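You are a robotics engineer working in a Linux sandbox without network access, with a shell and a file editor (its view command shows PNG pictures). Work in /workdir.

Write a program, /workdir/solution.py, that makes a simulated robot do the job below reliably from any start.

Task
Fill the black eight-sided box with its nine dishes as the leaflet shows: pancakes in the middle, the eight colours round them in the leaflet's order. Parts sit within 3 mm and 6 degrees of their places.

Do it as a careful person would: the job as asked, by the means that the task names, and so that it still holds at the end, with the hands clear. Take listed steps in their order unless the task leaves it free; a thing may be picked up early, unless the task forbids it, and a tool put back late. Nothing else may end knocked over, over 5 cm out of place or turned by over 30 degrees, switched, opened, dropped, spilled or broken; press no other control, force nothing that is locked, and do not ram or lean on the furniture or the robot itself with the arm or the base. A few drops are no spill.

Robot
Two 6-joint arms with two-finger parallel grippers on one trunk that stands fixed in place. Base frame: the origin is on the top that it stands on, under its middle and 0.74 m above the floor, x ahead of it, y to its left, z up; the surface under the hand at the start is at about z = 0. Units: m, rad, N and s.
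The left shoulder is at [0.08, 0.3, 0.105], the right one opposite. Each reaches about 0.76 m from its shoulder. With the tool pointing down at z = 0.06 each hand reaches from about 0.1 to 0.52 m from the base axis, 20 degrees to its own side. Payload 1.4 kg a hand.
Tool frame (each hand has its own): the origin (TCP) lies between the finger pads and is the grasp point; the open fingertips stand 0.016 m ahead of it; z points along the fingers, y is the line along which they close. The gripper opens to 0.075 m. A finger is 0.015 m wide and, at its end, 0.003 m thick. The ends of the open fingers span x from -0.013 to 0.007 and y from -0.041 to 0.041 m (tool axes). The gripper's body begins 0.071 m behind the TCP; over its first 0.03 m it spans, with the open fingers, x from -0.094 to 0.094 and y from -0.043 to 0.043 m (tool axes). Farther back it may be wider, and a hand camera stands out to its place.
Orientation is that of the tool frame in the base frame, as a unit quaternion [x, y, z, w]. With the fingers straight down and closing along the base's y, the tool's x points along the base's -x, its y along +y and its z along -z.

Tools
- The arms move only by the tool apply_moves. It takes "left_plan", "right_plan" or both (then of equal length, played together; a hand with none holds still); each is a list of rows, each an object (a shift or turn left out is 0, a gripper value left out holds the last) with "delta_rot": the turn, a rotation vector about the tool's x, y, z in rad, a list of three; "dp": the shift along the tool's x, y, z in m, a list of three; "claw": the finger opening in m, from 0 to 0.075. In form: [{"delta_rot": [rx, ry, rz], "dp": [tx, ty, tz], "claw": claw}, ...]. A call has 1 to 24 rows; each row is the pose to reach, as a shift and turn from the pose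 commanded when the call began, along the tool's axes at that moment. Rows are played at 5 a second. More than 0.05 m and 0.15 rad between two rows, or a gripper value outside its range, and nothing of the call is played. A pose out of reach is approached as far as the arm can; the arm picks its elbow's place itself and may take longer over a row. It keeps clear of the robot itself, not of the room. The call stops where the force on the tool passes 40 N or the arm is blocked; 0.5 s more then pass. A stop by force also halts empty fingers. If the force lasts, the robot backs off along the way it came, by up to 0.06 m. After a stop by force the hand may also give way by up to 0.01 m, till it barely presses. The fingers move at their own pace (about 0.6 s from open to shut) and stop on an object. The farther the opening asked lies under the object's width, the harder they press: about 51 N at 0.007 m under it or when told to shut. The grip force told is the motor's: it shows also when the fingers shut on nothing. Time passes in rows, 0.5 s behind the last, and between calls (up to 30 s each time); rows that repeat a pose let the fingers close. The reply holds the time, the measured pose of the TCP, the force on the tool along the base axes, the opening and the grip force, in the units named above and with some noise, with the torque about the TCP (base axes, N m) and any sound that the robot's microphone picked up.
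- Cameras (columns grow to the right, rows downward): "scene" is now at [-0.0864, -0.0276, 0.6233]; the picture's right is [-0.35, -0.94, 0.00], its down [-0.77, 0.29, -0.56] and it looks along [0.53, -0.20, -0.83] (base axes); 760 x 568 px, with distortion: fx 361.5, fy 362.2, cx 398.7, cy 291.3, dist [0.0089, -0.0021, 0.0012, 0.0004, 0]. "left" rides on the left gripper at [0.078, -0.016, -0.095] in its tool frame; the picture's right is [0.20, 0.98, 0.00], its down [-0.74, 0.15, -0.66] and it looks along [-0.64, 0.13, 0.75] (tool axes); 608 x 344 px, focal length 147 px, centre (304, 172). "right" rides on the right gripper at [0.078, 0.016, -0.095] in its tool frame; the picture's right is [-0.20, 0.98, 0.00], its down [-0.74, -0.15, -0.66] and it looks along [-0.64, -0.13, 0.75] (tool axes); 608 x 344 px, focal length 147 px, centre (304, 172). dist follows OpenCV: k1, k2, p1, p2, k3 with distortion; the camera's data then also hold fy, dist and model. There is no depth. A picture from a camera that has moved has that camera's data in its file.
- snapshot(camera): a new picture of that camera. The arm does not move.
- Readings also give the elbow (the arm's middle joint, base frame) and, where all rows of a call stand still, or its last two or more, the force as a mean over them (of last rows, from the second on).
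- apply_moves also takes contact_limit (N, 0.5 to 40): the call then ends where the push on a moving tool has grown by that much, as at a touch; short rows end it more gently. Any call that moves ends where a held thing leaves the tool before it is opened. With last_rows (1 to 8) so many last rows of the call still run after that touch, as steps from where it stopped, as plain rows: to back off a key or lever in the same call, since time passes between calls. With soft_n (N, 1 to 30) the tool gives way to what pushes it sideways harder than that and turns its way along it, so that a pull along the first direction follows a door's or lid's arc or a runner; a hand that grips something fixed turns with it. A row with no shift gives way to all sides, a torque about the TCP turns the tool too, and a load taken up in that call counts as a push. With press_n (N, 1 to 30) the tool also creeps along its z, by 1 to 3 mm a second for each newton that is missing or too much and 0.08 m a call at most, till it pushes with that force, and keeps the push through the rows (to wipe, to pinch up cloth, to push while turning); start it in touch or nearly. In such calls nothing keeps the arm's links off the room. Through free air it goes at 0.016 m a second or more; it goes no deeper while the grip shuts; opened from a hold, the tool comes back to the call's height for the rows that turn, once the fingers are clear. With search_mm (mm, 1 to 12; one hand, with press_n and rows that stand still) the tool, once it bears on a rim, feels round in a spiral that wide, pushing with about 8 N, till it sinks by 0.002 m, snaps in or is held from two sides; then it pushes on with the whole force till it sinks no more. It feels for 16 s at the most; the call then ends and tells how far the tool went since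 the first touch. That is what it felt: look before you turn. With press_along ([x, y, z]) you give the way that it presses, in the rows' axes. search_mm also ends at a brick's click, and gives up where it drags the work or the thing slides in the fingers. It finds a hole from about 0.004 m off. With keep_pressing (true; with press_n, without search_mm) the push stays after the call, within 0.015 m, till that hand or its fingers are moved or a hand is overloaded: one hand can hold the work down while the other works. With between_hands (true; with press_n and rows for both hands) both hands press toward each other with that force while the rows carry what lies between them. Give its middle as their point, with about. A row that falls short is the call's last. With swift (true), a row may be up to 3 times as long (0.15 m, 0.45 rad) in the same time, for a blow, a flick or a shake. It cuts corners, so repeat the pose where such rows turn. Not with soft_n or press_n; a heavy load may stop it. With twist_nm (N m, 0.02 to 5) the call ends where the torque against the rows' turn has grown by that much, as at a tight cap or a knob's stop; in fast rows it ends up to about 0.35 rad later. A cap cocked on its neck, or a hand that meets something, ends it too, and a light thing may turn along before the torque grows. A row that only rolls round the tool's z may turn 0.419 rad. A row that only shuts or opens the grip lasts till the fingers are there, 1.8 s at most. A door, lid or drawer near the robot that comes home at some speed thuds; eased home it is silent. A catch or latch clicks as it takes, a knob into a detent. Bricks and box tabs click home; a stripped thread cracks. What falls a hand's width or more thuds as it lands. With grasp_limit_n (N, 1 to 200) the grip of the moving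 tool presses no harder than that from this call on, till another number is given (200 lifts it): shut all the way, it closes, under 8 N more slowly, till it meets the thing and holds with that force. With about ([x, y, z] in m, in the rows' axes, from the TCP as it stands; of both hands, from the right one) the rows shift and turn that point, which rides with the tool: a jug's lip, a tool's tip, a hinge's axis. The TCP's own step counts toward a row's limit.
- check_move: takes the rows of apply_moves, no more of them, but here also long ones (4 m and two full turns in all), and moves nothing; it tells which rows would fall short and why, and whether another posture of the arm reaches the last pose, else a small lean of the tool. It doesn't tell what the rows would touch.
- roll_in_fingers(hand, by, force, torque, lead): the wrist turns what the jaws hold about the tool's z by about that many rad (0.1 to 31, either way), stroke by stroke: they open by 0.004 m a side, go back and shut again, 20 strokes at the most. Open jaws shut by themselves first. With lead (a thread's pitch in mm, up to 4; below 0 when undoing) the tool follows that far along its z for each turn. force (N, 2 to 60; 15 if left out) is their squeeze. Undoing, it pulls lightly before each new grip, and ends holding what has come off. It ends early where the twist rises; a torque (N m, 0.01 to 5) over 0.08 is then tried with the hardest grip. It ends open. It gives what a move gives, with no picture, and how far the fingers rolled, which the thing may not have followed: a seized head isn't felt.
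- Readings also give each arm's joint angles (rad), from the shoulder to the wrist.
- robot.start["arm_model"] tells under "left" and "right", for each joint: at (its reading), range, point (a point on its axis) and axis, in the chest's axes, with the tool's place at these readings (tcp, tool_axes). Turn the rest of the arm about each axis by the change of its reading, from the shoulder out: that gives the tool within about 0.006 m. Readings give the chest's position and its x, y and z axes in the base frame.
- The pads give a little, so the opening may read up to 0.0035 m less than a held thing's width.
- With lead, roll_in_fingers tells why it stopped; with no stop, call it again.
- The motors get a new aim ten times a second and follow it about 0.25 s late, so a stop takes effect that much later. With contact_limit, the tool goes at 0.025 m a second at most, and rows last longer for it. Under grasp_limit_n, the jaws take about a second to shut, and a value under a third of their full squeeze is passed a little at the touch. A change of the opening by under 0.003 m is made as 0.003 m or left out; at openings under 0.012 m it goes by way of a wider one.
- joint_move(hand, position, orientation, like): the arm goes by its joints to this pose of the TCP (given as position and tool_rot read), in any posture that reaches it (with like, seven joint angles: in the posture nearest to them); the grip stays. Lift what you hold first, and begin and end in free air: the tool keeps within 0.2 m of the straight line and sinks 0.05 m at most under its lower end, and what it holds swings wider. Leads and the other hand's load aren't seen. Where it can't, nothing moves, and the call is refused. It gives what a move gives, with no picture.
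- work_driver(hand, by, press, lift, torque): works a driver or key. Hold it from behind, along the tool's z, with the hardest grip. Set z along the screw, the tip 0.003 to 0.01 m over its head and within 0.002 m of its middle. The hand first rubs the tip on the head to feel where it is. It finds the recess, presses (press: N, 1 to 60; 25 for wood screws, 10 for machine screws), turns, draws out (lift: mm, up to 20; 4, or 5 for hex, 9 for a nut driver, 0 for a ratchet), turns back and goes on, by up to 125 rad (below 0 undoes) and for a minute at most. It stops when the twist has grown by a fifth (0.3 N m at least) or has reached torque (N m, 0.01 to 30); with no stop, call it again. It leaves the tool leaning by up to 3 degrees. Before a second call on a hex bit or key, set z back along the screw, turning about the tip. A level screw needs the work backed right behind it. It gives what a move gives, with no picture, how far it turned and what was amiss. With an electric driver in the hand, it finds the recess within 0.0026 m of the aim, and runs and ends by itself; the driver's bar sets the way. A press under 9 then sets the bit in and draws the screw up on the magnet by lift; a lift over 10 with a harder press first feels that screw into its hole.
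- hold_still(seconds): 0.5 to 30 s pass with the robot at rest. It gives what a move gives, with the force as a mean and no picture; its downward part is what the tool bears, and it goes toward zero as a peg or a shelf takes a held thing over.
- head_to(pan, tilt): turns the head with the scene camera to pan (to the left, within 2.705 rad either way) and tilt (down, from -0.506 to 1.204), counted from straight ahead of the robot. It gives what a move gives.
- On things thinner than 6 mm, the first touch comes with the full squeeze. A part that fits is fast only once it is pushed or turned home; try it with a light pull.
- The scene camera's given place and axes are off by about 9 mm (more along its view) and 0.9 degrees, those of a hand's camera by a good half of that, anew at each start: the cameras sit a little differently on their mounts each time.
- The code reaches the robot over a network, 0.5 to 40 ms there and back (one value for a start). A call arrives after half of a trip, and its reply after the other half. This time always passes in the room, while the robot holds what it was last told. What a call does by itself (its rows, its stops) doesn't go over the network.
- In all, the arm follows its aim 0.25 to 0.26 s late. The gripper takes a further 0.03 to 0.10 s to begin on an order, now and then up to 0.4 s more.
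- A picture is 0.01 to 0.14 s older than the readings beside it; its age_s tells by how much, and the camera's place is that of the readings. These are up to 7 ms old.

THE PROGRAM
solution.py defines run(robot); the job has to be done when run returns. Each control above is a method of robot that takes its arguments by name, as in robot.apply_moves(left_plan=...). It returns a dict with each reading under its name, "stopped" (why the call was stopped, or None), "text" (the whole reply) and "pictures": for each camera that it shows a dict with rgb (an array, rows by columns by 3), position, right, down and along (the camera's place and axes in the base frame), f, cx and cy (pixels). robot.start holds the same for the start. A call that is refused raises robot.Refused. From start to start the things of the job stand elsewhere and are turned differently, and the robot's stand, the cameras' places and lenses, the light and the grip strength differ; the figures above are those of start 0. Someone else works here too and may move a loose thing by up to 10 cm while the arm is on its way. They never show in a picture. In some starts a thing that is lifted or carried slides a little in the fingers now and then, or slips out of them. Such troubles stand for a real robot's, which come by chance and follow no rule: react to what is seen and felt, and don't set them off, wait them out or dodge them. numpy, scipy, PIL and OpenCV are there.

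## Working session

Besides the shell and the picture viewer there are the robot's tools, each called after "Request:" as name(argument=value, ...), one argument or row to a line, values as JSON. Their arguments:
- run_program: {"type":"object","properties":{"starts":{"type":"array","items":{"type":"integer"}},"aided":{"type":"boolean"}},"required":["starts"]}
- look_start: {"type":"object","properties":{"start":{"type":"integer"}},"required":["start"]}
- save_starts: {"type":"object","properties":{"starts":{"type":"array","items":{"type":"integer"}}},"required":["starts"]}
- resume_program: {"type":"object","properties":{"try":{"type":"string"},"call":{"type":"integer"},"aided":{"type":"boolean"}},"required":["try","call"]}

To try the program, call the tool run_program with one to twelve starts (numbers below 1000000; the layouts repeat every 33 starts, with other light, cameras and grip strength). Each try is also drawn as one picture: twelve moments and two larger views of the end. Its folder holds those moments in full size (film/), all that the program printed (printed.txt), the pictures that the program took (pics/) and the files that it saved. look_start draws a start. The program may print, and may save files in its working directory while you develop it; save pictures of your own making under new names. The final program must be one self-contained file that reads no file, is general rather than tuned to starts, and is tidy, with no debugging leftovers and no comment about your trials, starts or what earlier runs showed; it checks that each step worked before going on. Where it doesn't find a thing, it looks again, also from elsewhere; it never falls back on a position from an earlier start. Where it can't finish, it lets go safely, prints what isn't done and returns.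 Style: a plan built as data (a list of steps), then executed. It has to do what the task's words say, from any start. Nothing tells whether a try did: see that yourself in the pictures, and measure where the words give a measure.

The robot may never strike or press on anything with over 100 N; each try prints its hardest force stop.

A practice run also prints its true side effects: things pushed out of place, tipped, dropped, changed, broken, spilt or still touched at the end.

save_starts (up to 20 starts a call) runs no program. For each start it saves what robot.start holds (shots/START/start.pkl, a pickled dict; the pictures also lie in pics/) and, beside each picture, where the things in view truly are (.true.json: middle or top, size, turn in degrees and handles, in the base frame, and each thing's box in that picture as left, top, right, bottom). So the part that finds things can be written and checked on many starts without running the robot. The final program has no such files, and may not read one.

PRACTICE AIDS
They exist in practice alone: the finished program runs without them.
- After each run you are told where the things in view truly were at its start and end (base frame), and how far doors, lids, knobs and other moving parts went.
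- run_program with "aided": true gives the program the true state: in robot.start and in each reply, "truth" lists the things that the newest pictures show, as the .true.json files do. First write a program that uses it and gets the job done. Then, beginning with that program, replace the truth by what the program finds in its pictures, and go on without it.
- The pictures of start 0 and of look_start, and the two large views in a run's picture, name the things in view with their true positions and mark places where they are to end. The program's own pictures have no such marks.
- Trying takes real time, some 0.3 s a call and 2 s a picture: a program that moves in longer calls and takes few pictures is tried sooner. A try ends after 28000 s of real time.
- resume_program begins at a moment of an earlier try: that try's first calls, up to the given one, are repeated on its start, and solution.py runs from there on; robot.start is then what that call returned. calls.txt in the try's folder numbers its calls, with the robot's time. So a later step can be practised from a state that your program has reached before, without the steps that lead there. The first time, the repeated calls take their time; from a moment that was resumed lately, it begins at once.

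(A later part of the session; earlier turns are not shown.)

```bash
cd /workdir; ls; cat build.sh; wc -l src/*; cat src/a_base.py
```

```text
__pycache__
arm0.py
build.sh
edge.py
exp1.py
kin.py
pics
runs
shots
solution.py
src
start0
tmp
#!/bin/sh
cd /workdir
if [ "$1" = final ]; then cat src/[a-y]_*.py > solution.py; else cat src/[a-z]_*.py > solution.py; fi
python3 -m py_compile solution.py && wc -l solution.py
  261 src/a_base.py
  273 src/b_vision.py
  271 src/c_world.py
  144 src/d_arm.py
  323 src/e_job.py
   96 src/z_debug.py
 1368 total
"""Fill the eight-sided lacquer box with its nine dishes, as the leaflet shows.

The box, the trays, the dishes and the fingers are matched to the pictures as edge models. A Kalman
filter keeps their poses together with the errors of the arms and the cameras. Each dish is held by
its top between two parallel walls and steered into its cell by the hand's camera.
"""
import itertools
from collections import namedtuple
from functools import lru_cache, reduce

import cv2
import numpy as np
from scipy.optimize import linear_sum_assignment
from scipy.spatial import ConvexHull, cKDTree
from scipy.spatial.transform import Rotation
from scipy.special import ndtr

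# The leaflet's view from above, clockwise from the far side.
RING = ('carrot', 'cucumber', 'beef', 'egg yolk', 'red cabbage', 'radish', 'red pepper', 'black mushroom')
DISHES = RING + ('pancake',)
HANDS = ('left', 'right')

# Each food's log colour (red, green, blue) against that of its dish's rim.
FOOD_COLOURS = {
    'carrot': (0.08, -0.45, -1.02), 'cucumber': (-0.43, -0.23, -0.73), 'beef': (-0.46, -0.85, -1.05),
    'egg yolk': (0.21, 0.01, -1.30), 'red cabbage': (-0.63, -1.08, -0.46), 'radish': (0.27, 0.22, 0.25),
    'red pepper': (-0.12, -1.20, -1.23), 'black mushroom': (-1.15, -1.22, -1.18), 'pancake': (0.04, -0.07, -0.19),
}

# Sizes in m.
BOX_OUTER, BOX_INNER, BOX_HUB, BOX_TOP, BOX_FLOOR = 0.095, 0.0872, 0.0294, 0.0283, 0.0097
WEDGE_LENGTH, WEDGE_WIDTH, WEDGE_TOP = 0.0553, 0.0681, 0.0328
CUP_APOTHEM, CUP_TOP = 0.028, 0.0467
DISH_WALL, DISH_FOOT = 0.0033, 0.003
TRAY_LENGTH, TRAY_WIDTH, TRAY_TOP, TRAY_FLOOR = 0.28, 0.21, 0.013, 0.005
CELL_RADIUS = 0.058
FINGERTIP = np.array([0.002, 0.0, 0.016])
OPEN, GRIP_DEPTH, CARRY_HEIGHT = 0.075, 0.0095, 0.061


class Trouble(Exception):
    """A step did not work."""


# ---------------------------------------------------------------- poses

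def skew(v):
    return np.array([[0, -v[2], v[1]], [v[2], 0, -v[0]], [-v[1], v[0], 0]], float)


def turn(v):
    angle, K = np.linalg.norm(v) + 1e-12, skew(v)
    return np.eye(3) + np.sin(angle) / angle * K + (1 - np.cos(angle)) / angle ** 2 * K @ K


def pose(R=np.eye(3), p=(0, 0, 0)):
    T = np.eye(4)
    T[:3, :3], T[:3, 3] = R, p
    return T


def flat(x=0.0, y=0.0, z=0.0, yaw=0.0):
    return pose(turn([0, 0, yaw]), [x, y, z])


def inv(T):
    return pose(T[:3, :3].T, -T[:3, :3].T @ T[:3, 3])


def at(T, points):
    return np.asarray(points) @ T[:3, :3].T + T[:3, 3]


def nudge(v):
    return pose(turn(v[3:]), v[:3])


def twist(T):
    return np.r_[T[:3, 3], Rotation.from_matrix(T[:3, :3]).as_rotvec()]


def adjoint(T):
    R = T[:3, :3]
    A = np.zeros((6, 6))
    A[:3, :3], A[:3, 3:], A[3:, 3:] = R, skew(T[:3, 3]) @ R, R
    return A


def raised(T, by):
    return flat(z=by) @ T


def yaw_of(T):
    return np.arctan2(T[1, 0], T[0, 0])


def lean_of(T):
    return np.arccos(np.clip(T[2, 2], -1, 1))


def wrap(angle, period=2 * np.pi):
    return (angle + period / 2) % period - period / 2


def spread(shift, lean, yaw=None, height=None):
    """Six sizes of a pose error, from mm and degrees."""
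    yaw, height = lean if yaw is None else yaw, shift if height is None else height
    return np.r_[np.array([shift, shift, height]) / 1000, np.radians([lean, lean, yaw])]


# ---------------------------------------------------------------- models

class Shape:
    """Edges cut into short pieces, and convex solids that hide what lies behind them.

    An edge's gain tells how much it counts in a fit; those of gain 1 must be found for it to hold.
    The rim holds points that are all of one colour.
    """

    def __init__(self, edges, solids, outline=None, top=0.0, period=2 * np.pi, piece=0.004, rim=np.zeros((0, 3))):
        ends, gain = [], []
        for a, b, g in edges:
            points = np.linspace(a, b, max(1, round(np.linalg.norm(np.subtract(b, a)) / piece)) + 1)
            ends += list(zip(points[:-1], points[1:]))
            gain += [g] * (len(points) - 1)
        self.ends, self.gain = np.array(ends), np.array(gain, float)
        planes = [np.unique(ConvexHull(s).equations.round(7), axis=0) for s in solids]
        self.planes = np.array([np.resize(p, (max(map(len, planes)), 4)) for p in planes])
        corners = np.vstack(solids)
        self.middle = (corners.min(0) + corners.max(0)) / 2
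        self.radius = np.linalg.norm(corners - self.middle, axis=1).max()
        self.outline, self.top, self.period, self.rim = outline, top, period, rim

    def hides(self, T, points):
        """Which points lie behind this shape at the pose T, all in the camera's frame."""
        middle = at(T, self.middle)
        along = points @ middle / np.linalg.norm(points, axis=1)
        near = np.nonzero(middle @ middle - along ** 2 < self.radius ** 2)[0]
        normals = self.planes[..., :3].transpose(1, 0, 2)
        start = (normals @ inv(T)[:3, 3] + self.planes[..., 3].T + 1e-4)[..., None]
        rate = normals @ (points[near] @ T[:3, :3]).T + 1e-12
        enter = np.where(rate < 0, -start / rate, 0).max(0)
        leave = np.where(rate > 0, -start / rate, 1).min(0)
        hidden = np.zeros(len(points), bool)
        hidden[near] = (enter < np.minimum(leave, 1)).any(0)
        return hidden


def octagon(apothem):
    angles = np.radians(22.5 + 45 * np.arange(8))
    return apothem / np.cos(np.pi / 8) * np.c_[np.cos(angles), np.sin(angles)]


def wedge(inset=0.0):
    """A side dish's outline; x points to its long wall."""
    x, slope = WEDGE_LENGTH / 2 - inset, np.tan(np.pi / 8)
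    wide = WEDGE_WIDTH / 2 - inset * (slope + 1 / np.cos(np.pi / 8))
    slim = wide - 2 * x * slope
    return np.array([[x, -wide], [x, wide], [-x, slim], [-x, -slim]])


def oblong(length, width):
    return np.array([[1, -1], [1, 1], [-1, 1], [-1, -1]]) * [length / 2, width / 2]


def level(outline, z):
    return np.c_[outline, np.full(len(outline), z)]


def prism(outline, low, high):
    return np.vstack([level(outline, low), level(outline, high)])


def loop(outline, z, gain):
    corners = level(outline, z)
    return [(a, b, gain) for a, b in zip(corners, np.roll(corners, -1, 0))]


def vessel(outer, inner, foot, floor, top):
    sides = zip(outer, np.roll(outer, -1, 0), np.roll(inner, -1, 0), inner)
    return [prism(np.array(side), foot, top) for side in sides] + [prism(outer, foot, floor)]


def dish_shape(outer, inner, food, top, period):
    edges = loop(outer, top, 1) + loop(inner, top, 1) + loop(outer, DISH_FOOT, 0.5) + loop(inner, food, 0)
    edges += [(a, b, 0.5) for a, b in zip(level(outer, DISH_FOOT), level(outer, top))]
    rim = [np.linspace(a, b, round(np.linalg.norm(b - a) / 0.003), False) for a, b, _ in loop((outer + inner) / 2, top, 0)]
    return Shape(edges, vessel(outer, inner, DISH_FOOT, food, top), outer, top, period, rim=np.vstack(rim))


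def box_shape():
    outer, inner, rib = octagon(BOX_OUTER), octagon(BOX_INNER), BOX_FLOOR + 0.0004
    edges = loop(outer, BOX_TOP, 1) + loop(outer, 0, 0.7) + loop(inner, BOX_TOP, 0.4) + loop(inner, BOX_FLOOR, 0.2)
    for side in (-0.00075, 0.00075):
        edges += loop(octagon(BOX_HUB + side), rib, 0.15)
        for a, b in zip(octagon(BOX_HUB), inner):
            aside = side * np.array([-a[1], a[0]]) / np.linalg.norm(a)
            edges.append((np.r_[a + aside, rib], np.r_[b + aside, rib], 0.15))
    return Shape(edges, vessel(outer, inner, 0, BOX_FLOOR, BOX_TOP), outer, BOX_TOP, np.pi / 4, 0.005)


def tray_shape():
    outer = oblong(TRAY_LENGTH, TRAY_WIDTH)
    sides = loop(outer, TRAY_TOP - 0.002, 1) + loop(outer, 0.001, 1)
    edges = [(0.93 * a + 0.07 * b, 0.07 * a + 0.93 * b, gain) for a, b, gain in sides]
    solids = vessel(outer, oblong(TRAY_LENGTH - 0.014, TRAY_WIDTH - 0.014), 0.001, TRAY_FLOOR, TRAY_TOP - 0.002)
    return Shape(edges, solids, outer, TRAY_TOP, np.pi, 0.007)


@lru_cache(maxsize=None)
def hand_shape(width):
    """Both fingers at this opening, and the gripper's body, in the tool's frame."""
    corners = dict(tip=(7.0, 0, 16), toe=(-3.4, 0, 16), far=(-20.4, 0.8, -0.5), farther=(-51.5, 2.6, -37),
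                   root=(8.2, 3.5, -60.9), nail=(7.0, 2.9, 16), knee=(7.3, 7.6, -11), heel=(7.5, 25.1, -53.1),
                   waist=(7.4, 1.3, -11), flank=(-29.4, 1.4, -11), toe_back=(-3.4, 2, 16), flank_back=(-29.4, 3.4, -11),
                   root_back=(7.6, 25.1, -60.9), rear=(-65, 3.5, -60.9), rear_back=(-65, 12, -60.9))
    lines = ('tip toe', 'toe far', 'far farther', 'tip root', 'tip nail', 'nail knee', 'knee heel')
    parts = ('tip toe far nail knee waist flank toe_back flank_back',
             'knee waist flank flank_back farther heel root root_back rear rear_back')
    edges, solids = [], [prism(oblong(0.1, 0.15) - [0.042, 0], -0.2, -0.061)]
    for side in (1, -1):
        place = {name: (np.array(p) / 1000 + [0, width / 2, 0]) * [1, side, 1] for name, p in corners.items()}
        edges += [(place[a], place[b], 0.5 if b == 'root' else 1) for a, b in map(str.split, lines)]
        solids += [np.array([place[name] for name in part.split()]) for part in parts]
    return Shape(edges, solids, piece=0.003)


def arm_shape(joints):
    """Blocks round an arm's links, from the places of its joints."""
    cube = prism(oblong(0.085, 0.085), -0.0425, 0.0425)
    return Shape([(joints[0], joints[0] + 0.001, 0)], [np.vstack([a + cube, b + cube]) for a, b in zip(joints, joints[1:])])


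BOX, TRAY = box_shape(), tray_shape()
WEDGE = dish_shape(wedge(), wedge(DISH_WALL), 0.024, WEDGE_TOP, 2 * np.pi)
CUP = dish_shape(octagon(CUP_APOTHEM), octagon(CUP_APOTHEM - DISH_WALL), 0.035, CUP_TOP, np.pi / 4)
SHAPES = {'box': BOX, 'left tray': TRAY, 'right tray': TRAY, 'pancake': CUP, **dict.fromkeys(RING, WEDGE)}


def normals_of(outline):
    run = np.roll(outline, -1, 0) - outline
    return run @ [[0, -1], [1, 0]] / (np.linalg.norm(run, axis=1)[:, None] + 1e-12)


def outside(outline, points):
    """How far points lie outside a convex outline; below zero inside it."""
    normals = normals_of(outline)
    return (points @ normals.T - (normals * outline).sum(1)).max(-1)


def footprint(outline, T, z=0.0):
    return at(T, level(outline, z))[:, :2]


def gap(a, b, shifts=np.zeros(2)):
    """The room between two convex outlines, for each shift of the first; below zero where they overlap."""
    normals = np.vstack([normals_of(a), normals_of(b)])
    first, second, moved = a @ normals.T, b @ normals.T, shifts @ normals.T
    return np.maximum(second.min(0) - first.max(0) - moved, first.min(0) - second.max(0) + moved).max(-1)
```

```bash
cd /workdir; cat src/b_vision.py
```

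```text
# ---------------------------------------------------------------- pictures

class View:
    """One picture and its lens."""

    def __init__(self, picture):
        self.rgb = cv2.GaussianBlur(np.asarray(picture['rgb'], np.float32), (0, 0), 0.5)
        self.focal = np.array([picture['f'], picture.get('fy', picture['f'])])
        self.centre = np.array([picture['cx'], picture['cy']]) - 0.5
        self.dist = np.array(picture.get('dist', np.zeros(5)), float)
        axes = np.array([picture['right'], picture['down'], picture['along']]).T
        self.told = pose(Rotation.from_matrix(axes).as_matrix(), picture['position'])
        grey = self.rgb.mean(-1)
        sharp, soft = (np.hypot(*np.gradient(g)) for g in (grey, cv2.GaussianBlur(grey, (0, 0), 1.5)))
        crest = sharp >= np.minimum(cv2.dilate(sharp, np.ones((1, 3))), cv2.dilate(sharp, np.ones((3, 1))))
        crest &= soft > np.percentile(soft, 96)
        self.blur = 1.42 / np.sqrt(np.clip(np.median(sharp[crest] / soft[crest]), 1.65, 2.35) ** 2 - 1)

    def project(self, points):
        x, y = np.moveaxis(points[..., :2] / np.maximum(points[..., 2:], 1e-3), -1, 0)
        k1, k2, p1, p2, k3 = self.dist
        r = np.minimum(x * x + y * y, 4)
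        scale = 1 + r * (k1 + r * (k2 + r * k3))
        u = x * scale + 2 * p1 * x * y + p2 * (r + 2 * x * x)
        v = y * scale + 2 * p2 * x * y + p1 * (r + 2 * y * y)
        return np.stack([u, v], -1) * self.focal + self.centre

    def shows(self, points):
        uv = self.project(points)
        return ((uv > 4) & (uv < np.array(self.rgb.shape[1::-1]) - 5)).all(-1) & (points[..., 2] > 0.03)

    def visible(self, points, bodies):
        points = points[self.shows(points)]
        for shape, T in bodies:
            points = points[~shape.hides(T, points)] if len(points) else points
        return points

    def colours(self, uv):
        where = uv.reshape(len(uv), -1, 2).astype(np.float32)
        rgb = cv2.remap(self.rgb, where, None, cv2.INTER_LINEAR, borderMode=cv2.BORDER_REPLICATE)
        return rgb.reshape(uv.shape[:-1] + (3,))


class Edges:
    """The visible edge pieces of the first of some bodies (shape, pose in the camera's frame).

    A short cut across a piece is explained as blurred steps of unknown height, one for each model
    edge that it meets. So thin rims and close neighbours do not pull an edge aside.
    """
    STEP, HALF = 0.75, 6

    def __init__(self, view, bodies):
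        self.view, self.pose = view, bodies[0][1]
        self.rim = view.project(view.visible(at(self.pose, bodies[0][0].rim), bodies))
        ends = np.vstack([at(T, shape.ends) for shape, T in bodies])
        gain = np.zeros(len(ends))
        gain[:len(bodies[0][0].gain)] = bodies[0][0].gain
        points = ends.mean(1)
        uv = view.project(points)
        own = uv[gain > 0]
        keep = np.nonzero(view.shows(points) & ((uv > own.min(0) - 9) & (uv < own.max(0) + 9)).all(1))[0]
        for shape, T in bodies:
            keep = keep[~shape.hides(T, points[keep])]
        uv, gain = view.project(ends[keep]), gain[keep]
        middle, run = uv.mean(1), uv[:, 1] - uv[:, 0]
        size = np.linalg.norm(run, axis=1) + 1e-9
        tangent = run / size[:, None]
        used = (gain > 0) & (size > 0.7)
        self.points, self.gain, self.size = points[keep][used], gain[used], size[used]
        self.length = self.size[self.gain == 1].sum()
        if used.sum() < 28:
            self.length = 0.0
            return
        self.middle, self.normal = middle[used], tangent[used] @ [[0, 1], [-1, 0]]
        self.taps = run[used][:, None] * np.array([-0.33, 0, 0.33])[:, None]

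        near = cKDTree(middle).query(self.middle, k=28)[1]
        offsets = uv[near] - self.middle[:, None, None]
        a, b = ((offsets * axis[:, None, None]).sum(-1) for axis in (tangent[used], self.normal))
        meets = a[..., 0] * a[..., 1] < 0
        where = b[..., 0] + (b[..., 1] - b[..., 0]) * a[..., 0] / np.where(meets, a[..., 0] - a[..., 1], 1)
        where = np.where(meets & (np.abs(where) < 6), where, 99)
        first = np.argsort(np.abs(where), axis=1)[:, :5]
        near, where = np.take_along_axis(near, first, 1), np.take_along_axis(where, first, 1)
        slant = np.maximum(np.abs((tangent[near] * tangent[used][:, None]).sum(-1)), 0.3)
        x = (self.across()[:, None] - where[:, None]) * slant[:, None] / view.blur
        self.steps = ndtr(x) - ndtr(x).mean(1, keepdims=True)
        moving = (gain[near] > 0) & (slant > 0.9)
        self.slopes = np.exp(-x * x / 2) / (np.sqrt(2 * np.pi) * view.blur) * moving[:, None]
        back = self.steps.transpose(0, 2, 1)
        self.heights = np.linalg.solve(back @ self.steps + 0.01 * np.eye(5), back)

    def across(self, extra=0):
        return self.STEP * np.arange(-self.HALF - extra, self.HALF + extra + 1)

    def cuts(self, extra=0):
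        line = self.across(extra)[:, None, None] * self.normal[:, None, None]
        return self.view.colours(self.middle[:, None, None] + self.taps[:, None] + line).mean(2)

    def rates(self):
        """Pixels across each piece per shift and turn of the body, in the body's axes."""
        P, n = self.points, self.normal * self.view.focal
        push = np.c_[n, -(n * P[:, :2]).sum(1) / P[:, 2]] / P[:, 2:] @ self.pose[:3, :3]
        return np.c_[push, np.cross(at(inv(self.pose), P), push)]

    def matches(self, reach):
        """How well each piece matches when it is slid across its edge, step by step."""
        y = np.lib.stride_tricks.sliding_window_view(self.cuts(int(reach / self.STEP)), 2 * self.HALF + 1, axis=1)
        y = (y - y.mean(-1, keepdims=True)).reshape(len(y), -1, y.shape[-1])
        explained = (y @ (self.steps @ self.heights) * y).sum(-1).reshape(len(y), -1, 3).sum(-1)
        whole = (y * y).sum(-1).reshape(len(y), -1, 3).sum(-1)
        return explained / (whole + 1500 + 4 * (whole - explained))

    def patchiness(self, moves):
        """How far the rim is from being of one colour, for each move within the picture."""
        if len(self.rim) < 8:
            return np.zeros(len(moves))
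        light = np.log(self.view.colours(moves[:, None] + self.rim) + 15)
        light -= np.median(light, axis=1, keepdims=True)
        return np.minimum(np.linalg.norm(light - 0.5 * light.mean(-1, keepdims=True), axis=-1), 0.6).mean(1)

    def slide(self, reach):
        """Shifts and weights from the best move of the whole body within the picture."""
        match = self.matches(1.42 * reach)
        grid = np.arange(-reach, reach + 0.01, 1.0)
        moves = np.stack(np.meshgrid(grid, grid), -1).reshape(-1, 2)
        shifts = self.normal @ moves.T
        index = np.clip(np.round(shifts / self.STEP).astype(int) + match.shape[1] // 2, 0, match.shape[1] - 1)
        score = np.average(np.take_along_axis(match, index, 1), 0, self.gain * np.minimum(self.size, 5))
        best = np.argsort(-score)[:150]
        return shifts[:, best[np.argmax(score[best] - self.patchiness(moves[best]))]], 0.1 * self.gain

    def peaks(self, reach):
        """Shifts and weights from each piece's own best match."""
        match = self.matches(reach)
        shifts = self.STEP * (np.arange(match.shape[1]) - match.shape[1] // 2)
        best = (match * (1 - 0.3 * (shifts / reach) ** 2)).argmax(1)
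        return shifts[best], match[np.arange(len(match)), best] * self.gain * np.minimum(self.size / 4, 1)

    def fine(self):
        """Shifts to a fraction of a pixel, their weights, and how well the edges match, from 0 to 1."""
        y = self.cuts()
        y -= y.mean(1, keepdims=True)
        height = self.heights @ y
        rest = y - self.steps @ height
        change = -self.slopes @ height
        change -= change.mean(1, keepdims=True)
        change -= self.steps @ (self.heights @ change)
        power = (change * change).sum((1, 2)) + 1e-6
        shifts = np.clip((change * rest).sum((1, 2)) / power, -1.5, 1.5)
        noise = 4 + ((rest - change * shifts[:, None, None]) ** 2).sum(2).mean(1)
        sureness = 1 / (0.15 ** 2 + 2 * noise / power)
        found = (np.abs(shifts) < 0.7) & (sureness > 3) & (self.gain == 1)
        whole, left = (y * y).sum((1, 2)), (rest * rest).sum((1, 2))
        match = np.average((whole - left) / (whole + 1500 + 4 * left), weights=self.gain * self.size)
        quality = 0.6 * self.size[found].sum() / max(self.length, 1) + 0.4 * match
        quality -= max(self.patchiness(np.zeros((1, 2)))[0] - 0.13, 0)
        return shifts, 0.25 * sureness * self.gain * np.minimum(self.size / 4, 1), quality


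Fit = namedtuple('Fit', 'pose rest information quality length')


def fit_from(view, shape, start, guess, doubt, others, riders):
    """Fit a shape's pose in the camera's frame from one starting pose."""
    T, prior = start, np.linalg.inv(doubt)
    stages, stage = None, 0
    while stages is None or stage < len(stages):
        edges = Edges(view, [(shape, T)] + others + [(s, T @ own) for s, own in riders])
        if edges.length < 25:
            return Fit(T, None, None, 0.0, 0.0)
        J = edges.rates()
        if stages is None:
            reach = min(30.0, 3 * np.sqrt((J @ doubt * J).sum(1).mean()) + 1)
            stages = [('slide', reach)] * int(reach > 3) + [('peaks', r) for r in (8, 5, 3.5, 2.3) if r < max(reach, 3)]
            stages += [('fine', 0.8)] * 3
        kind, reach = stages[stage]
        shifts, weights, *quality = edges.fine() if kind == 'fine' else getattr(edges, kind)(reach)
        step, off = np.zeros(6), twist(inv(guess) @ T)
        for _ in range(5):
            trusted = weights / (1 + ((shifts - J @ step) / (0.5 * reach)) ** 2)
            information, pull = (J.T * trusted) @ J, J.T @ (trusted * shifts)
            step = np.linalg.solve(information + prior, pull - prior @ off)
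        T, stage = T @ nudge(step), stage + 1
    information += np.diag(spread(100, 60) ** -2.0)
    return Fit(T, np.linalg.solve(information, pull) - step, information, quality[0], edges.length)


def fit(view, shape, guess, doubt, others=(), riders=(), tries=1):
    """The best of some fits that start from poses within the doubt (a covariance) about the guess."""
    def beside(other, T):
        a, b = at(guess, shape.middle), at(T, other.middle)
        da, db = np.linalg.norm(a), np.linalg.norm(b)
        widths = np.arcsin(np.minimum([shape.radius / da, other.radius / db], 1)).sum()
        return np.arccos(np.clip(a @ b / da / db, -1, 1)) < widths + 0.05
    others = [body for body in others if beside(*body)]
    starts = 0.6 * np.random.default_rng(0).standard_normal((tries, 6)) @ np.linalg.cholesky(doubt).T
    starts[0] = 0
    best = None
    for start in starts:
        found = fit_from(view, shape, guess @ nudge(start), guess, doubt, others, riders)
        if best is None or found.quality > best.quality:
            best = found
        if best.quality > 0.82:
            break
    return best


def sightings(view, camera, shape):
    """Places on the table where a picture, redrawn as from above, has edges like this shape's rim."""
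    is_dish = shape in (WEDGE, CUP)
    cell, z = (0.002, TRAY_FLOOR) if is_dish else (0.004, 0.0)
    x, y = np.meshgrid(np.arange(0.02, 0.62, cell), np.arange(-0.78, 0.4, cell), indexing='ij')
    points = at(inv(camera), np.stack([x, y, np.full_like(x, z + shape.top * (1 if is_dish else 0.5))], -1))
    shown = view.shows(points) & (np.linalg.norm(points, axis=-1) < 0.0032 * view.focal[0])
    light = np.log(view.colours(view.project(points)) + 12)
    if is_dish:
        gx, gy = np.gradient(light, axis=(0, 1))
        moments = np.dstack([m.sum(-1) * shown for m in (gx * gx - gy * gy, 2 * gx * gy, gx * gx + gy * gy)])
        straight, diagonal, power = cv2.split(cv2.GaussianBlur(moments, (0, 0), 0.6))
        features = [straight / (power + 0.005), diagonal / (power + 0.005)]
    else:
        green = light[..., 1]
        features = [shown * g for g in np.gradient(5 * np.clip(green - np.percentile(green[shown], 65), -0.9, -0.3))]
    size = int(shape.radius / cell) + 4
    grid = cell * np.moveaxis(np.mgrid[-size:size + 1, -size:size + 1], 0, -1)
    best, yaws = np.zeros(x.shape), np.zeros(x.shape)
    for yaw in np.arange(0, shape.period, 0.13 if is_dish else 0.05):
        distance = outside(footprint(shape.outline, flat(yaw=yaw)), grid) / cell
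        nx, ny = np.gradient(distance)
        band = np.exp(-((distance + 0.8 * is_dish) / 1.5) ** 2)
        kernels = (band * (nx * nx - ny * ny), band * 2 * nx * ny) if is_dish else (band * nx, band * ny)
        score = sum(cv2.filter2D(f, -1, k / band.sum()) for f, k in zip(features, kernels))
        yaws[score > best] = yaw
        best = np.maximum(best, score)
    places = []
    while len(places) < (16 if shape is WEDGE else 3) and best.max() > 0.12:
        i = np.unravel_index(best.argmax(), best.shape)
        places.append(flat(x[i], y[i], z, yaws[i]))
        best[np.hypot(x - x[i], y - y[i]) < 0.3 * shape.radius] = 0
    return places


def lookalikes(shape, T):
    """The poses at which a shape has nearly the same outline: a wedge is almost a triangle."""
    angles = np.radians([0, 112.5, -112.5] if shape is WEDGE else [0])
    return [T @ flat(0.0045, yaw=angle) @ flat(-0.0045) for angle in angles]


def food_colour(view, shape, T, others):
    """The log colour of a dish's food against that of its rim, or None where too little of it shows."""
    grid = np.mgrid[-0.03:0.03:0.002, -0.03:0.03:0.002].reshape(2, -1).T
    food = level(grid[outside(shape.outline, grid) < -0.007], shape.top - 0.008)
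    colours = []
    for points in (food, shape.rim):
        shown = view.visible(at(T, points), [(shape, T), *others])
        if len(shown) < 0.5 * len(points):
            return None
        colours.append(np.log(np.median(view.colours(view.project(shown)), axis=0) + 8))
    return colours[0] - colours[1]


def food_in(view, shape, T, others):
    """The name of the dish at this pose in the camera's frame: None if hidden, '' if it is like none."""
    colour = food_colour(view, shape, T, others)
    if colour is None:
        return None
    misses = {name: colour - known for name, known in FOOD_COLOURS.items()}
    misses = {name: np.linalg.norm(miss - 0.65 * miss.mean()) for name, miss in misses.items()}
    name = min(misses, key=misses.get)
    return name if misses[name] < 0.45 else ''
```

```bash
cd /workdir; cat src/c_world.py
```

```text
# ---------------------------------------------------------------- what is where

class Chain:
    """An arm's joints as the robot reckons them."""
    JOINTS = [0, 1, 3, 4, 5, 6]

    def __init__(self, start, hand):
        model = start['arm_model'][hand]
        chest = pose(np.transpose(start['chest axes']), start['chest position'])
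        self.zero, self.limits, points, axes = (np.array(model[k])[self.JOINTS] for k in ('at', 'range', 'point', 'axis'))
        self.points, self.axes = at(chest, points), axes @ chest[:3, :3].T / np.linalg.norm(axes, axis=1)[:, None]
        self.screws = np.c_[np.cross(self.points, self.axes), self.axes]
        self.tool = chest @ pose(Rotation.from_matrix(np.transpose(model['tool_axes'])).as_matrix(), model['tcp'])

    def forward(self, q):
        """The tool's pose, and its shift and turn per joint angle in its own axes."""
        T, screws = np.eye(4), []
        for point, axis, screw, angle in zip(self.points, self.axes, self.screws, q - self.zero):
            screws.append(adjoint(T) @ screw)
            R = turn(axis * angle)
            T = T @ pose(R, point - R @ point)
        T = T @ self.tool
        return T, adjoint(inv(T)) @ np.transpose(screws)

    def skeleton(self, q):
        """The places of the joints from the base to the wrist, and of the tool."""
        T, places = np.eye(4), []
        for point, axis, angle in zip(self.points, self.axes, q - self.zero):
            places.append(at(T, point))
            T = T @ pose(turn(axis * angle), point - turn(axis * angle) @ point)
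        return places[:4] + [at(T, self.tool[:3, 3])]

    def inverse(self, T, q):
        """The joint angles near q that give this pose, or None."""
        for _ in range(12):
            reached, J = self.forward(q)
            error = twist(inv(reached) @ T)
            if np.abs(error).max() < 1e-5:
                return q
            step = np.linalg.solve(J.T @ J + 1e-7 * np.eye(6), J.T @ error)
            q = q + step * min(1, 0.6 / np.abs(step).max())
        return None

    def polar(self, T):
        """A place's bearing and distance from the arm's upright axis."""
        x, y = T[:2, 3] - self.points[0, :2]
        return np.arctan2(y, x), np.hypot(x, y)


class Estimate(namedtuple('Estimate', 'pose rates')):
    """A pose, and its shift and turn in its own axes per unknown of the filter."""

    def then(self, other):
        return Estimate(self.pose @ other.pose, adjoint(inv(other.pose)) @ self.rates + other.rates)

    def inverse(self):
        return Estimate(inv(self.pose), -adjoint(self.pose) @ self.rates)


class World:
    """A Kalman filter over the things' poses and the errors of the arms and the cameras.

    A thing's pose is kept in the frame of what carries it: the table, the box or a hand.
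    """
    ARM_ERRORS = {'base': spread(10, 0.9), 'wrist': spread(2, 0.6), 'play': spread(0.8, 0.25),
                  'mount': spread(3.5, 0.35, height=5.5), 'offsets': np.array([10, 30, 30, 60, 40, 50]) / 1000}
    DISTURBED = (np.zeros(6), spread(3, 0, 4, 0), spread(6, 8))
    FOUND, SURE = 0.62, 0.72

    def __init__(self, start):
        names = ['scene'] + list(SHAPES) + [(hand, part) for hand in HANDS for part in self.ARM_ERRORS]
        self.rows = {name: slice(6 * i, 6 * i + 6) for i, name in enumerate(names)}
        self.cov = np.zeros((6 * len(names), 6 * len(names)))
        self.value, self.carrier, self.lost = {}, {}, set(SHAPES)
        self.chain = {hand: Chain(start, hand) for hand in HANDS}
        self.joints = {hand: self.chain[hand].zero for hand in HANDS}
        self.width = {hand: start[hand + '_width'] for hand in HANDS}
        self.mount = {hand: inv(self.chain[hand].tool) @ View(start['pictures'][hand]).told for hand in HANDS}
        self.reset('scene', View(start['pictures']['scene']).told, spread(7, 0.8, height=12))
        for hand, (part, sizes) in itertools.product(HANDS, self.ARM_ERRORS.items()):
            self.reset((hand, part), {'mount': self.mount[hand], 'offsets': np.zeros(6)}.get(part, np.eye(4)), sizes)

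    def reset(self, name, value, sizes):
        self.value[name] = value
        self.cov[self.rows[name]] = self.cov[:, self.rows[name]] = 0
        self.loosen(name, sizes)

    def loosen(self, name, sizes):
        self.cov[self.rows[name], self.rows[name]] += np.diag(sizes ** 2)

    def put(self, name, carrier, T, sizes):
        self.carrier[name] = carrier
        self.lost.discard(name)
        self.reset(name, T, sizes)

    def moved(self, hand, q):
        """Take new joint readings. The arm's play is drawn anew as far as it has gone."""
        way = np.abs(q - self.joints[hand]).max()
        self.joints[hand] = q
        if way > 0.002:
            keep, play = 0.93 * np.exp(-way / 0.4), (hand, 'play')
            self.value[play] = nudge(keep * twist(self.value[play]))
            self.cov[self.rows[play]] *= keep
            self.cov[:, self.rows[play]] *= keep
            self.loosen(play, np.sqrt(1 - keep ** 2) * self.ARM_ERRORS['play'])
            self.loosen((hand, 'offsets'), np.full(6, 0.001 * np.sqrt(way)))

    def unknown(self, name):
        T, J = self.value[name], np.eye(6)
        if name[1] == 'offsets':
            T, J = self.chain[name[0]].forward(self.joints[name[0]] + T)
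        rates = np.zeros((6, len(self.cov)))
        rates[:, self.rows[name]] = J
        return Estimate(T, rates)

    def estimate(self, name):
        """Where a thing or a hand's tool is, in the table's frame."""
        if name == 'table':
            return Estimate(np.eye(4), np.zeros((6, len(self.cov))))
        if name in HANDS:
            return reduce(Estimate.then, (self.unknown((name, part)) for part in ('base', 'offsets', 'wrist', 'play')))
        return self.estimate(self.carrier[name]).then(self.unknown(name))

    def camera(self, name):
        return self.unknown(name) if name == 'scene' else self.estimate(name).then(self.unknown((name, 'mount')))

    def seen_from(self, camera, name):
        return self.camera(camera).inverse().then(self.estimate(name))

    def where(self, name):
        return self.estimate(name).pose

    def known(self, names=SHAPES):
        return [name for name in names if name not in self.lost and self.carrier[name] not in self.lost]

    def outline(self, name):
        return footprint(SHAPES[name].outline, self.where(name), SHAPES[name].top)

    @staticmethod
    def floor(name):
        """The errors of a fit that come from the model and not from the picture's grain."""
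        return spread(1.5, 0.7) if SHAPES.get(name) is TRAY else spread(0.2, 0.4, 0.2) if name in DISHES else spread(0.15, 0.12)

    def measure(self, camera, name, found):
        """Take in a fit. A thing that is not where it was is taken as disturbed."""
        noise = np.linalg.inv(found.information) + np.diag(self.floor(name) ** 2)
        guess, J = self.seen_from(camera, name)
        miss, doubt = twist(inv(guess) @ found.pose) + found.rest, J @ self.cov @ J.T + noise
        if name in SHAPES:
            fitting = (s for s in self.DISTURBED if miss @ np.linalg.solve(doubt + np.diag(s ** 2), miss) < 30)
            self.loosen(name, next(fitting, spread(15, 20)))
        before, step = dict(self.value), np.zeros(len(self.cov))
        for _ in range(3):
            guess, J = self.seen_from(camera, name)
            gain = np.linalg.solve(J @ self.cov @ J.T + noise, J @ self.cov).T
            step = gain @ (twist(inv(guess) @ found.pose) + found.rest + J @ step)
            for key, value in before.items():
                change = step[self.rows[key]]
                self.value[key] = value + change if value.ndim == 1 else value @ nudge(change)
        keep = np.eye(len(self.cov)) - gain @ J
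        self.cov = keep @ self.cov @ keep.T + gain @ noise @ gain.T

    def bodies(self, camera):
        """The shapes before a camera, each with its pose in the camera's frame."""
        back = inv(self.camera(camera).pose)
        bodies = {name: (SHAPES[name], back @ self.where(name)) for name in self.known()}
        if camera in HANDS:
            bodies[camera] = hand_shape(round(self.width[camera], 4)), back @ self.where(camera)
        else:
            bodies.update({hand: (arm_shape(self.chain[hand].skeleton(self.joints[hand])), back) for hand in HANDS})
        return bodies

    def track(self, view, camera, name, slack=np.zeros(6), tries=1):
        """Fit a thing, or the camera's own fingers, near where it should be. Tells if it is there."""
        others = self.bodies(camera)
        shape, guess = others.pop(name)
        riders = [n for n in others if self.carrier.get(n) == name]
        riders = [(others.pop(n)[0], self.value[n]) for n in riders]
        J = self.seen_from(camera, name).rates
        doubt = 2 * J @ self.cov @ J.T + np.diag(spread(0.7, 0.7) ** 2 + slack ** 2)
        found = fit(view, shape, guess, doubt, list(others.values()), riders, tries)
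        vague = np.trace(doubt[:3, :3]) > 0.008 ** 2 and name in DISHES
        if found.quality < (self.SURE if vague else self.FOUND):
            return False
        if vague and food_in(view, shape, found.pose, others.values()) not in (name, None):
            return False
        self.measure(camera, name, found)
        return True

    def observe(self, view, camera, wanted=(), most=4):
        """Follow the wanted things and the largest others in a picture. Tells which were seen."""
        if camera in HANDS:
            self.moved(camera, self.chain[camera].inverse(view.told @ inv(self.mount[camera]), self.joints[camera]))
        bodies, sizes = self.bodies(camera), {}
        for name in self.known():
            points = at(bodies[name][1], SHAPES[name].ends.mean(1))
            sizes[name] = view.shows(points).mean() ** 2 * SHAPES[name].radius / np.linalg.norm(points, axis=1).mean()
        names = sorted((n for n in sizes if sizes[n] * view.focal[0] > 15), key=lambda n: (SHAPES[n] is TRAY, -sizes[n]))
        names = [n for i, n in enumerate(names) if i < most or n in wanted]
        seen = {name for name in names if self.track(view, camera, name, tries=3 if name in wanted else 1)}
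        for name in names:
            if name in wanted and name not in seen:
                slacks = (spread(4, 1, 5, 1), spread(5, 8)) if name in DISHES else (spread(6, 0.5, 4, 1),)
                if any(self.track(view, camera, name, slack, 6) for slack in slacks):
                    seen.add(name)
        return seen

    def confirms(self, view, camera, name):
        """Whether a close picture shows this very dish, turned as it is taken to be."""
        others = self.bodies(camera)
        shape, guess = others.pop(name)
        doubt = np.diag(spread(2, 1, 4, 1) ** 2)
        fits = [fit(view, shape, T, doubt, list(others.values()), tries=2) for T in lookalikes(shape, guess)]
        food = food_in(view, shape, guess, others.values())
        if food in DISHES and food != name:
            self.lost.add(food)
        return food in (name, None) and np.argmax([found.quality for found in fits]) == 0

    def ground(self, name, T):
        """What a thing at this pose stands on, and at which height."""
        if name in DISHES and 'box' not in self.lost and outside(self.outline('box'), T[:2, 3]) < 0:
            return 'box', BOX_FLOOR
        trays = self.known(['left tray', 'right tray'])
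        on_tray = len(trays) < 2 or any(outside(self.outline(tray), T[:2, 3]) < 0 for tray in trays)
        return 'table', TRAY_FLOOR if name in DISHES and on_tray else 0.0

    def stand(self, name, T, shift, yaw):
        """Take a thing as standing level at about this pose, within so many mm and degrees."""
        carrier, height = self.ground(name, T)
        T = inv(self.where(carrier)) @ T
        self.put(name, carrier, flat(T[0, 3], T[1, 3], height, yaw_of(T)), spread(shift, 0.25, yaw, 0.4))

    def search(self, view, camera):
        """Look for the lost things all over a picture."""
        for shapes in ([BOX], [TRAY], [CUP, WEDGE]):
            C = self.camera(camera).pose
            others = self.bodies(camera)
            doubt = np.diag((spread(4, 1, 5, 6) if WEDGE in shapes else spread(7, 1, 4, 6)) ** 2)
            fits = [(shape, fit(view, shape, inv(C) @ guess, doubt, list(others.values()), tries=3))
                    for shape in shapes if any(SHAPES[name] is shape for name in self.lost)
                    for T in sightings(view, C, shape) if not self.taken(shape, T)
                    for guess in lookalikes(shape, T)]
            for shape, found in sorted(fits, key=lambda pair: -pair[1].quality):
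                T = self.camera(camera).pose @ found.pose
                if found.quality < self.SURE or self.taken(shape, T):
                    continue
                if shape in (WEDGE, CUP) and found.length < 0.75 * Edges(view, [(shape, found.pose)]).length:
                    continue
                if shape is BOX:
                    name = 'box'
                elif shape is TRAY:
                    name = 'left tray' if T[1, 3] > -0.19 else 'right tray'
                else:
                    name = food_in(view, shape, found.pose, self.bodies(camera).values())
                if name in self.lost and SHAPES[name] is shape:
                    if shape is BOX:
                        before = yaw_of(self.value[name]) if name in self.value else 0.0
                        back = flat(yaw=before + wrap(yaw_of(T) - before, BOX.period) - yaw_of(T))
                        A = adjoint(back)
                        T, found = T @ back, found._replace(pose=found.pose @ back, rest=A.T @ found.rest,
                                                            information=A.T @ found.information @ A)
                    self.stand(name, T, 30, 20)
                    self.measure(camera, name, found)

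    def taken(self, shape, T):
        """Whether a known thing of its kind already stands where this shape would be."""
        kind = self.known(DISHES if shape in (WEDGE, CUP) else ['box', 'left tray', 'right tray'])
        own = footprint(shape.outline, T, shape.top)
        return any(gap(own, self.outline(name)) < -0.3 * shape.radius for name in kind if self.carrier[name] not in HANDS)
```

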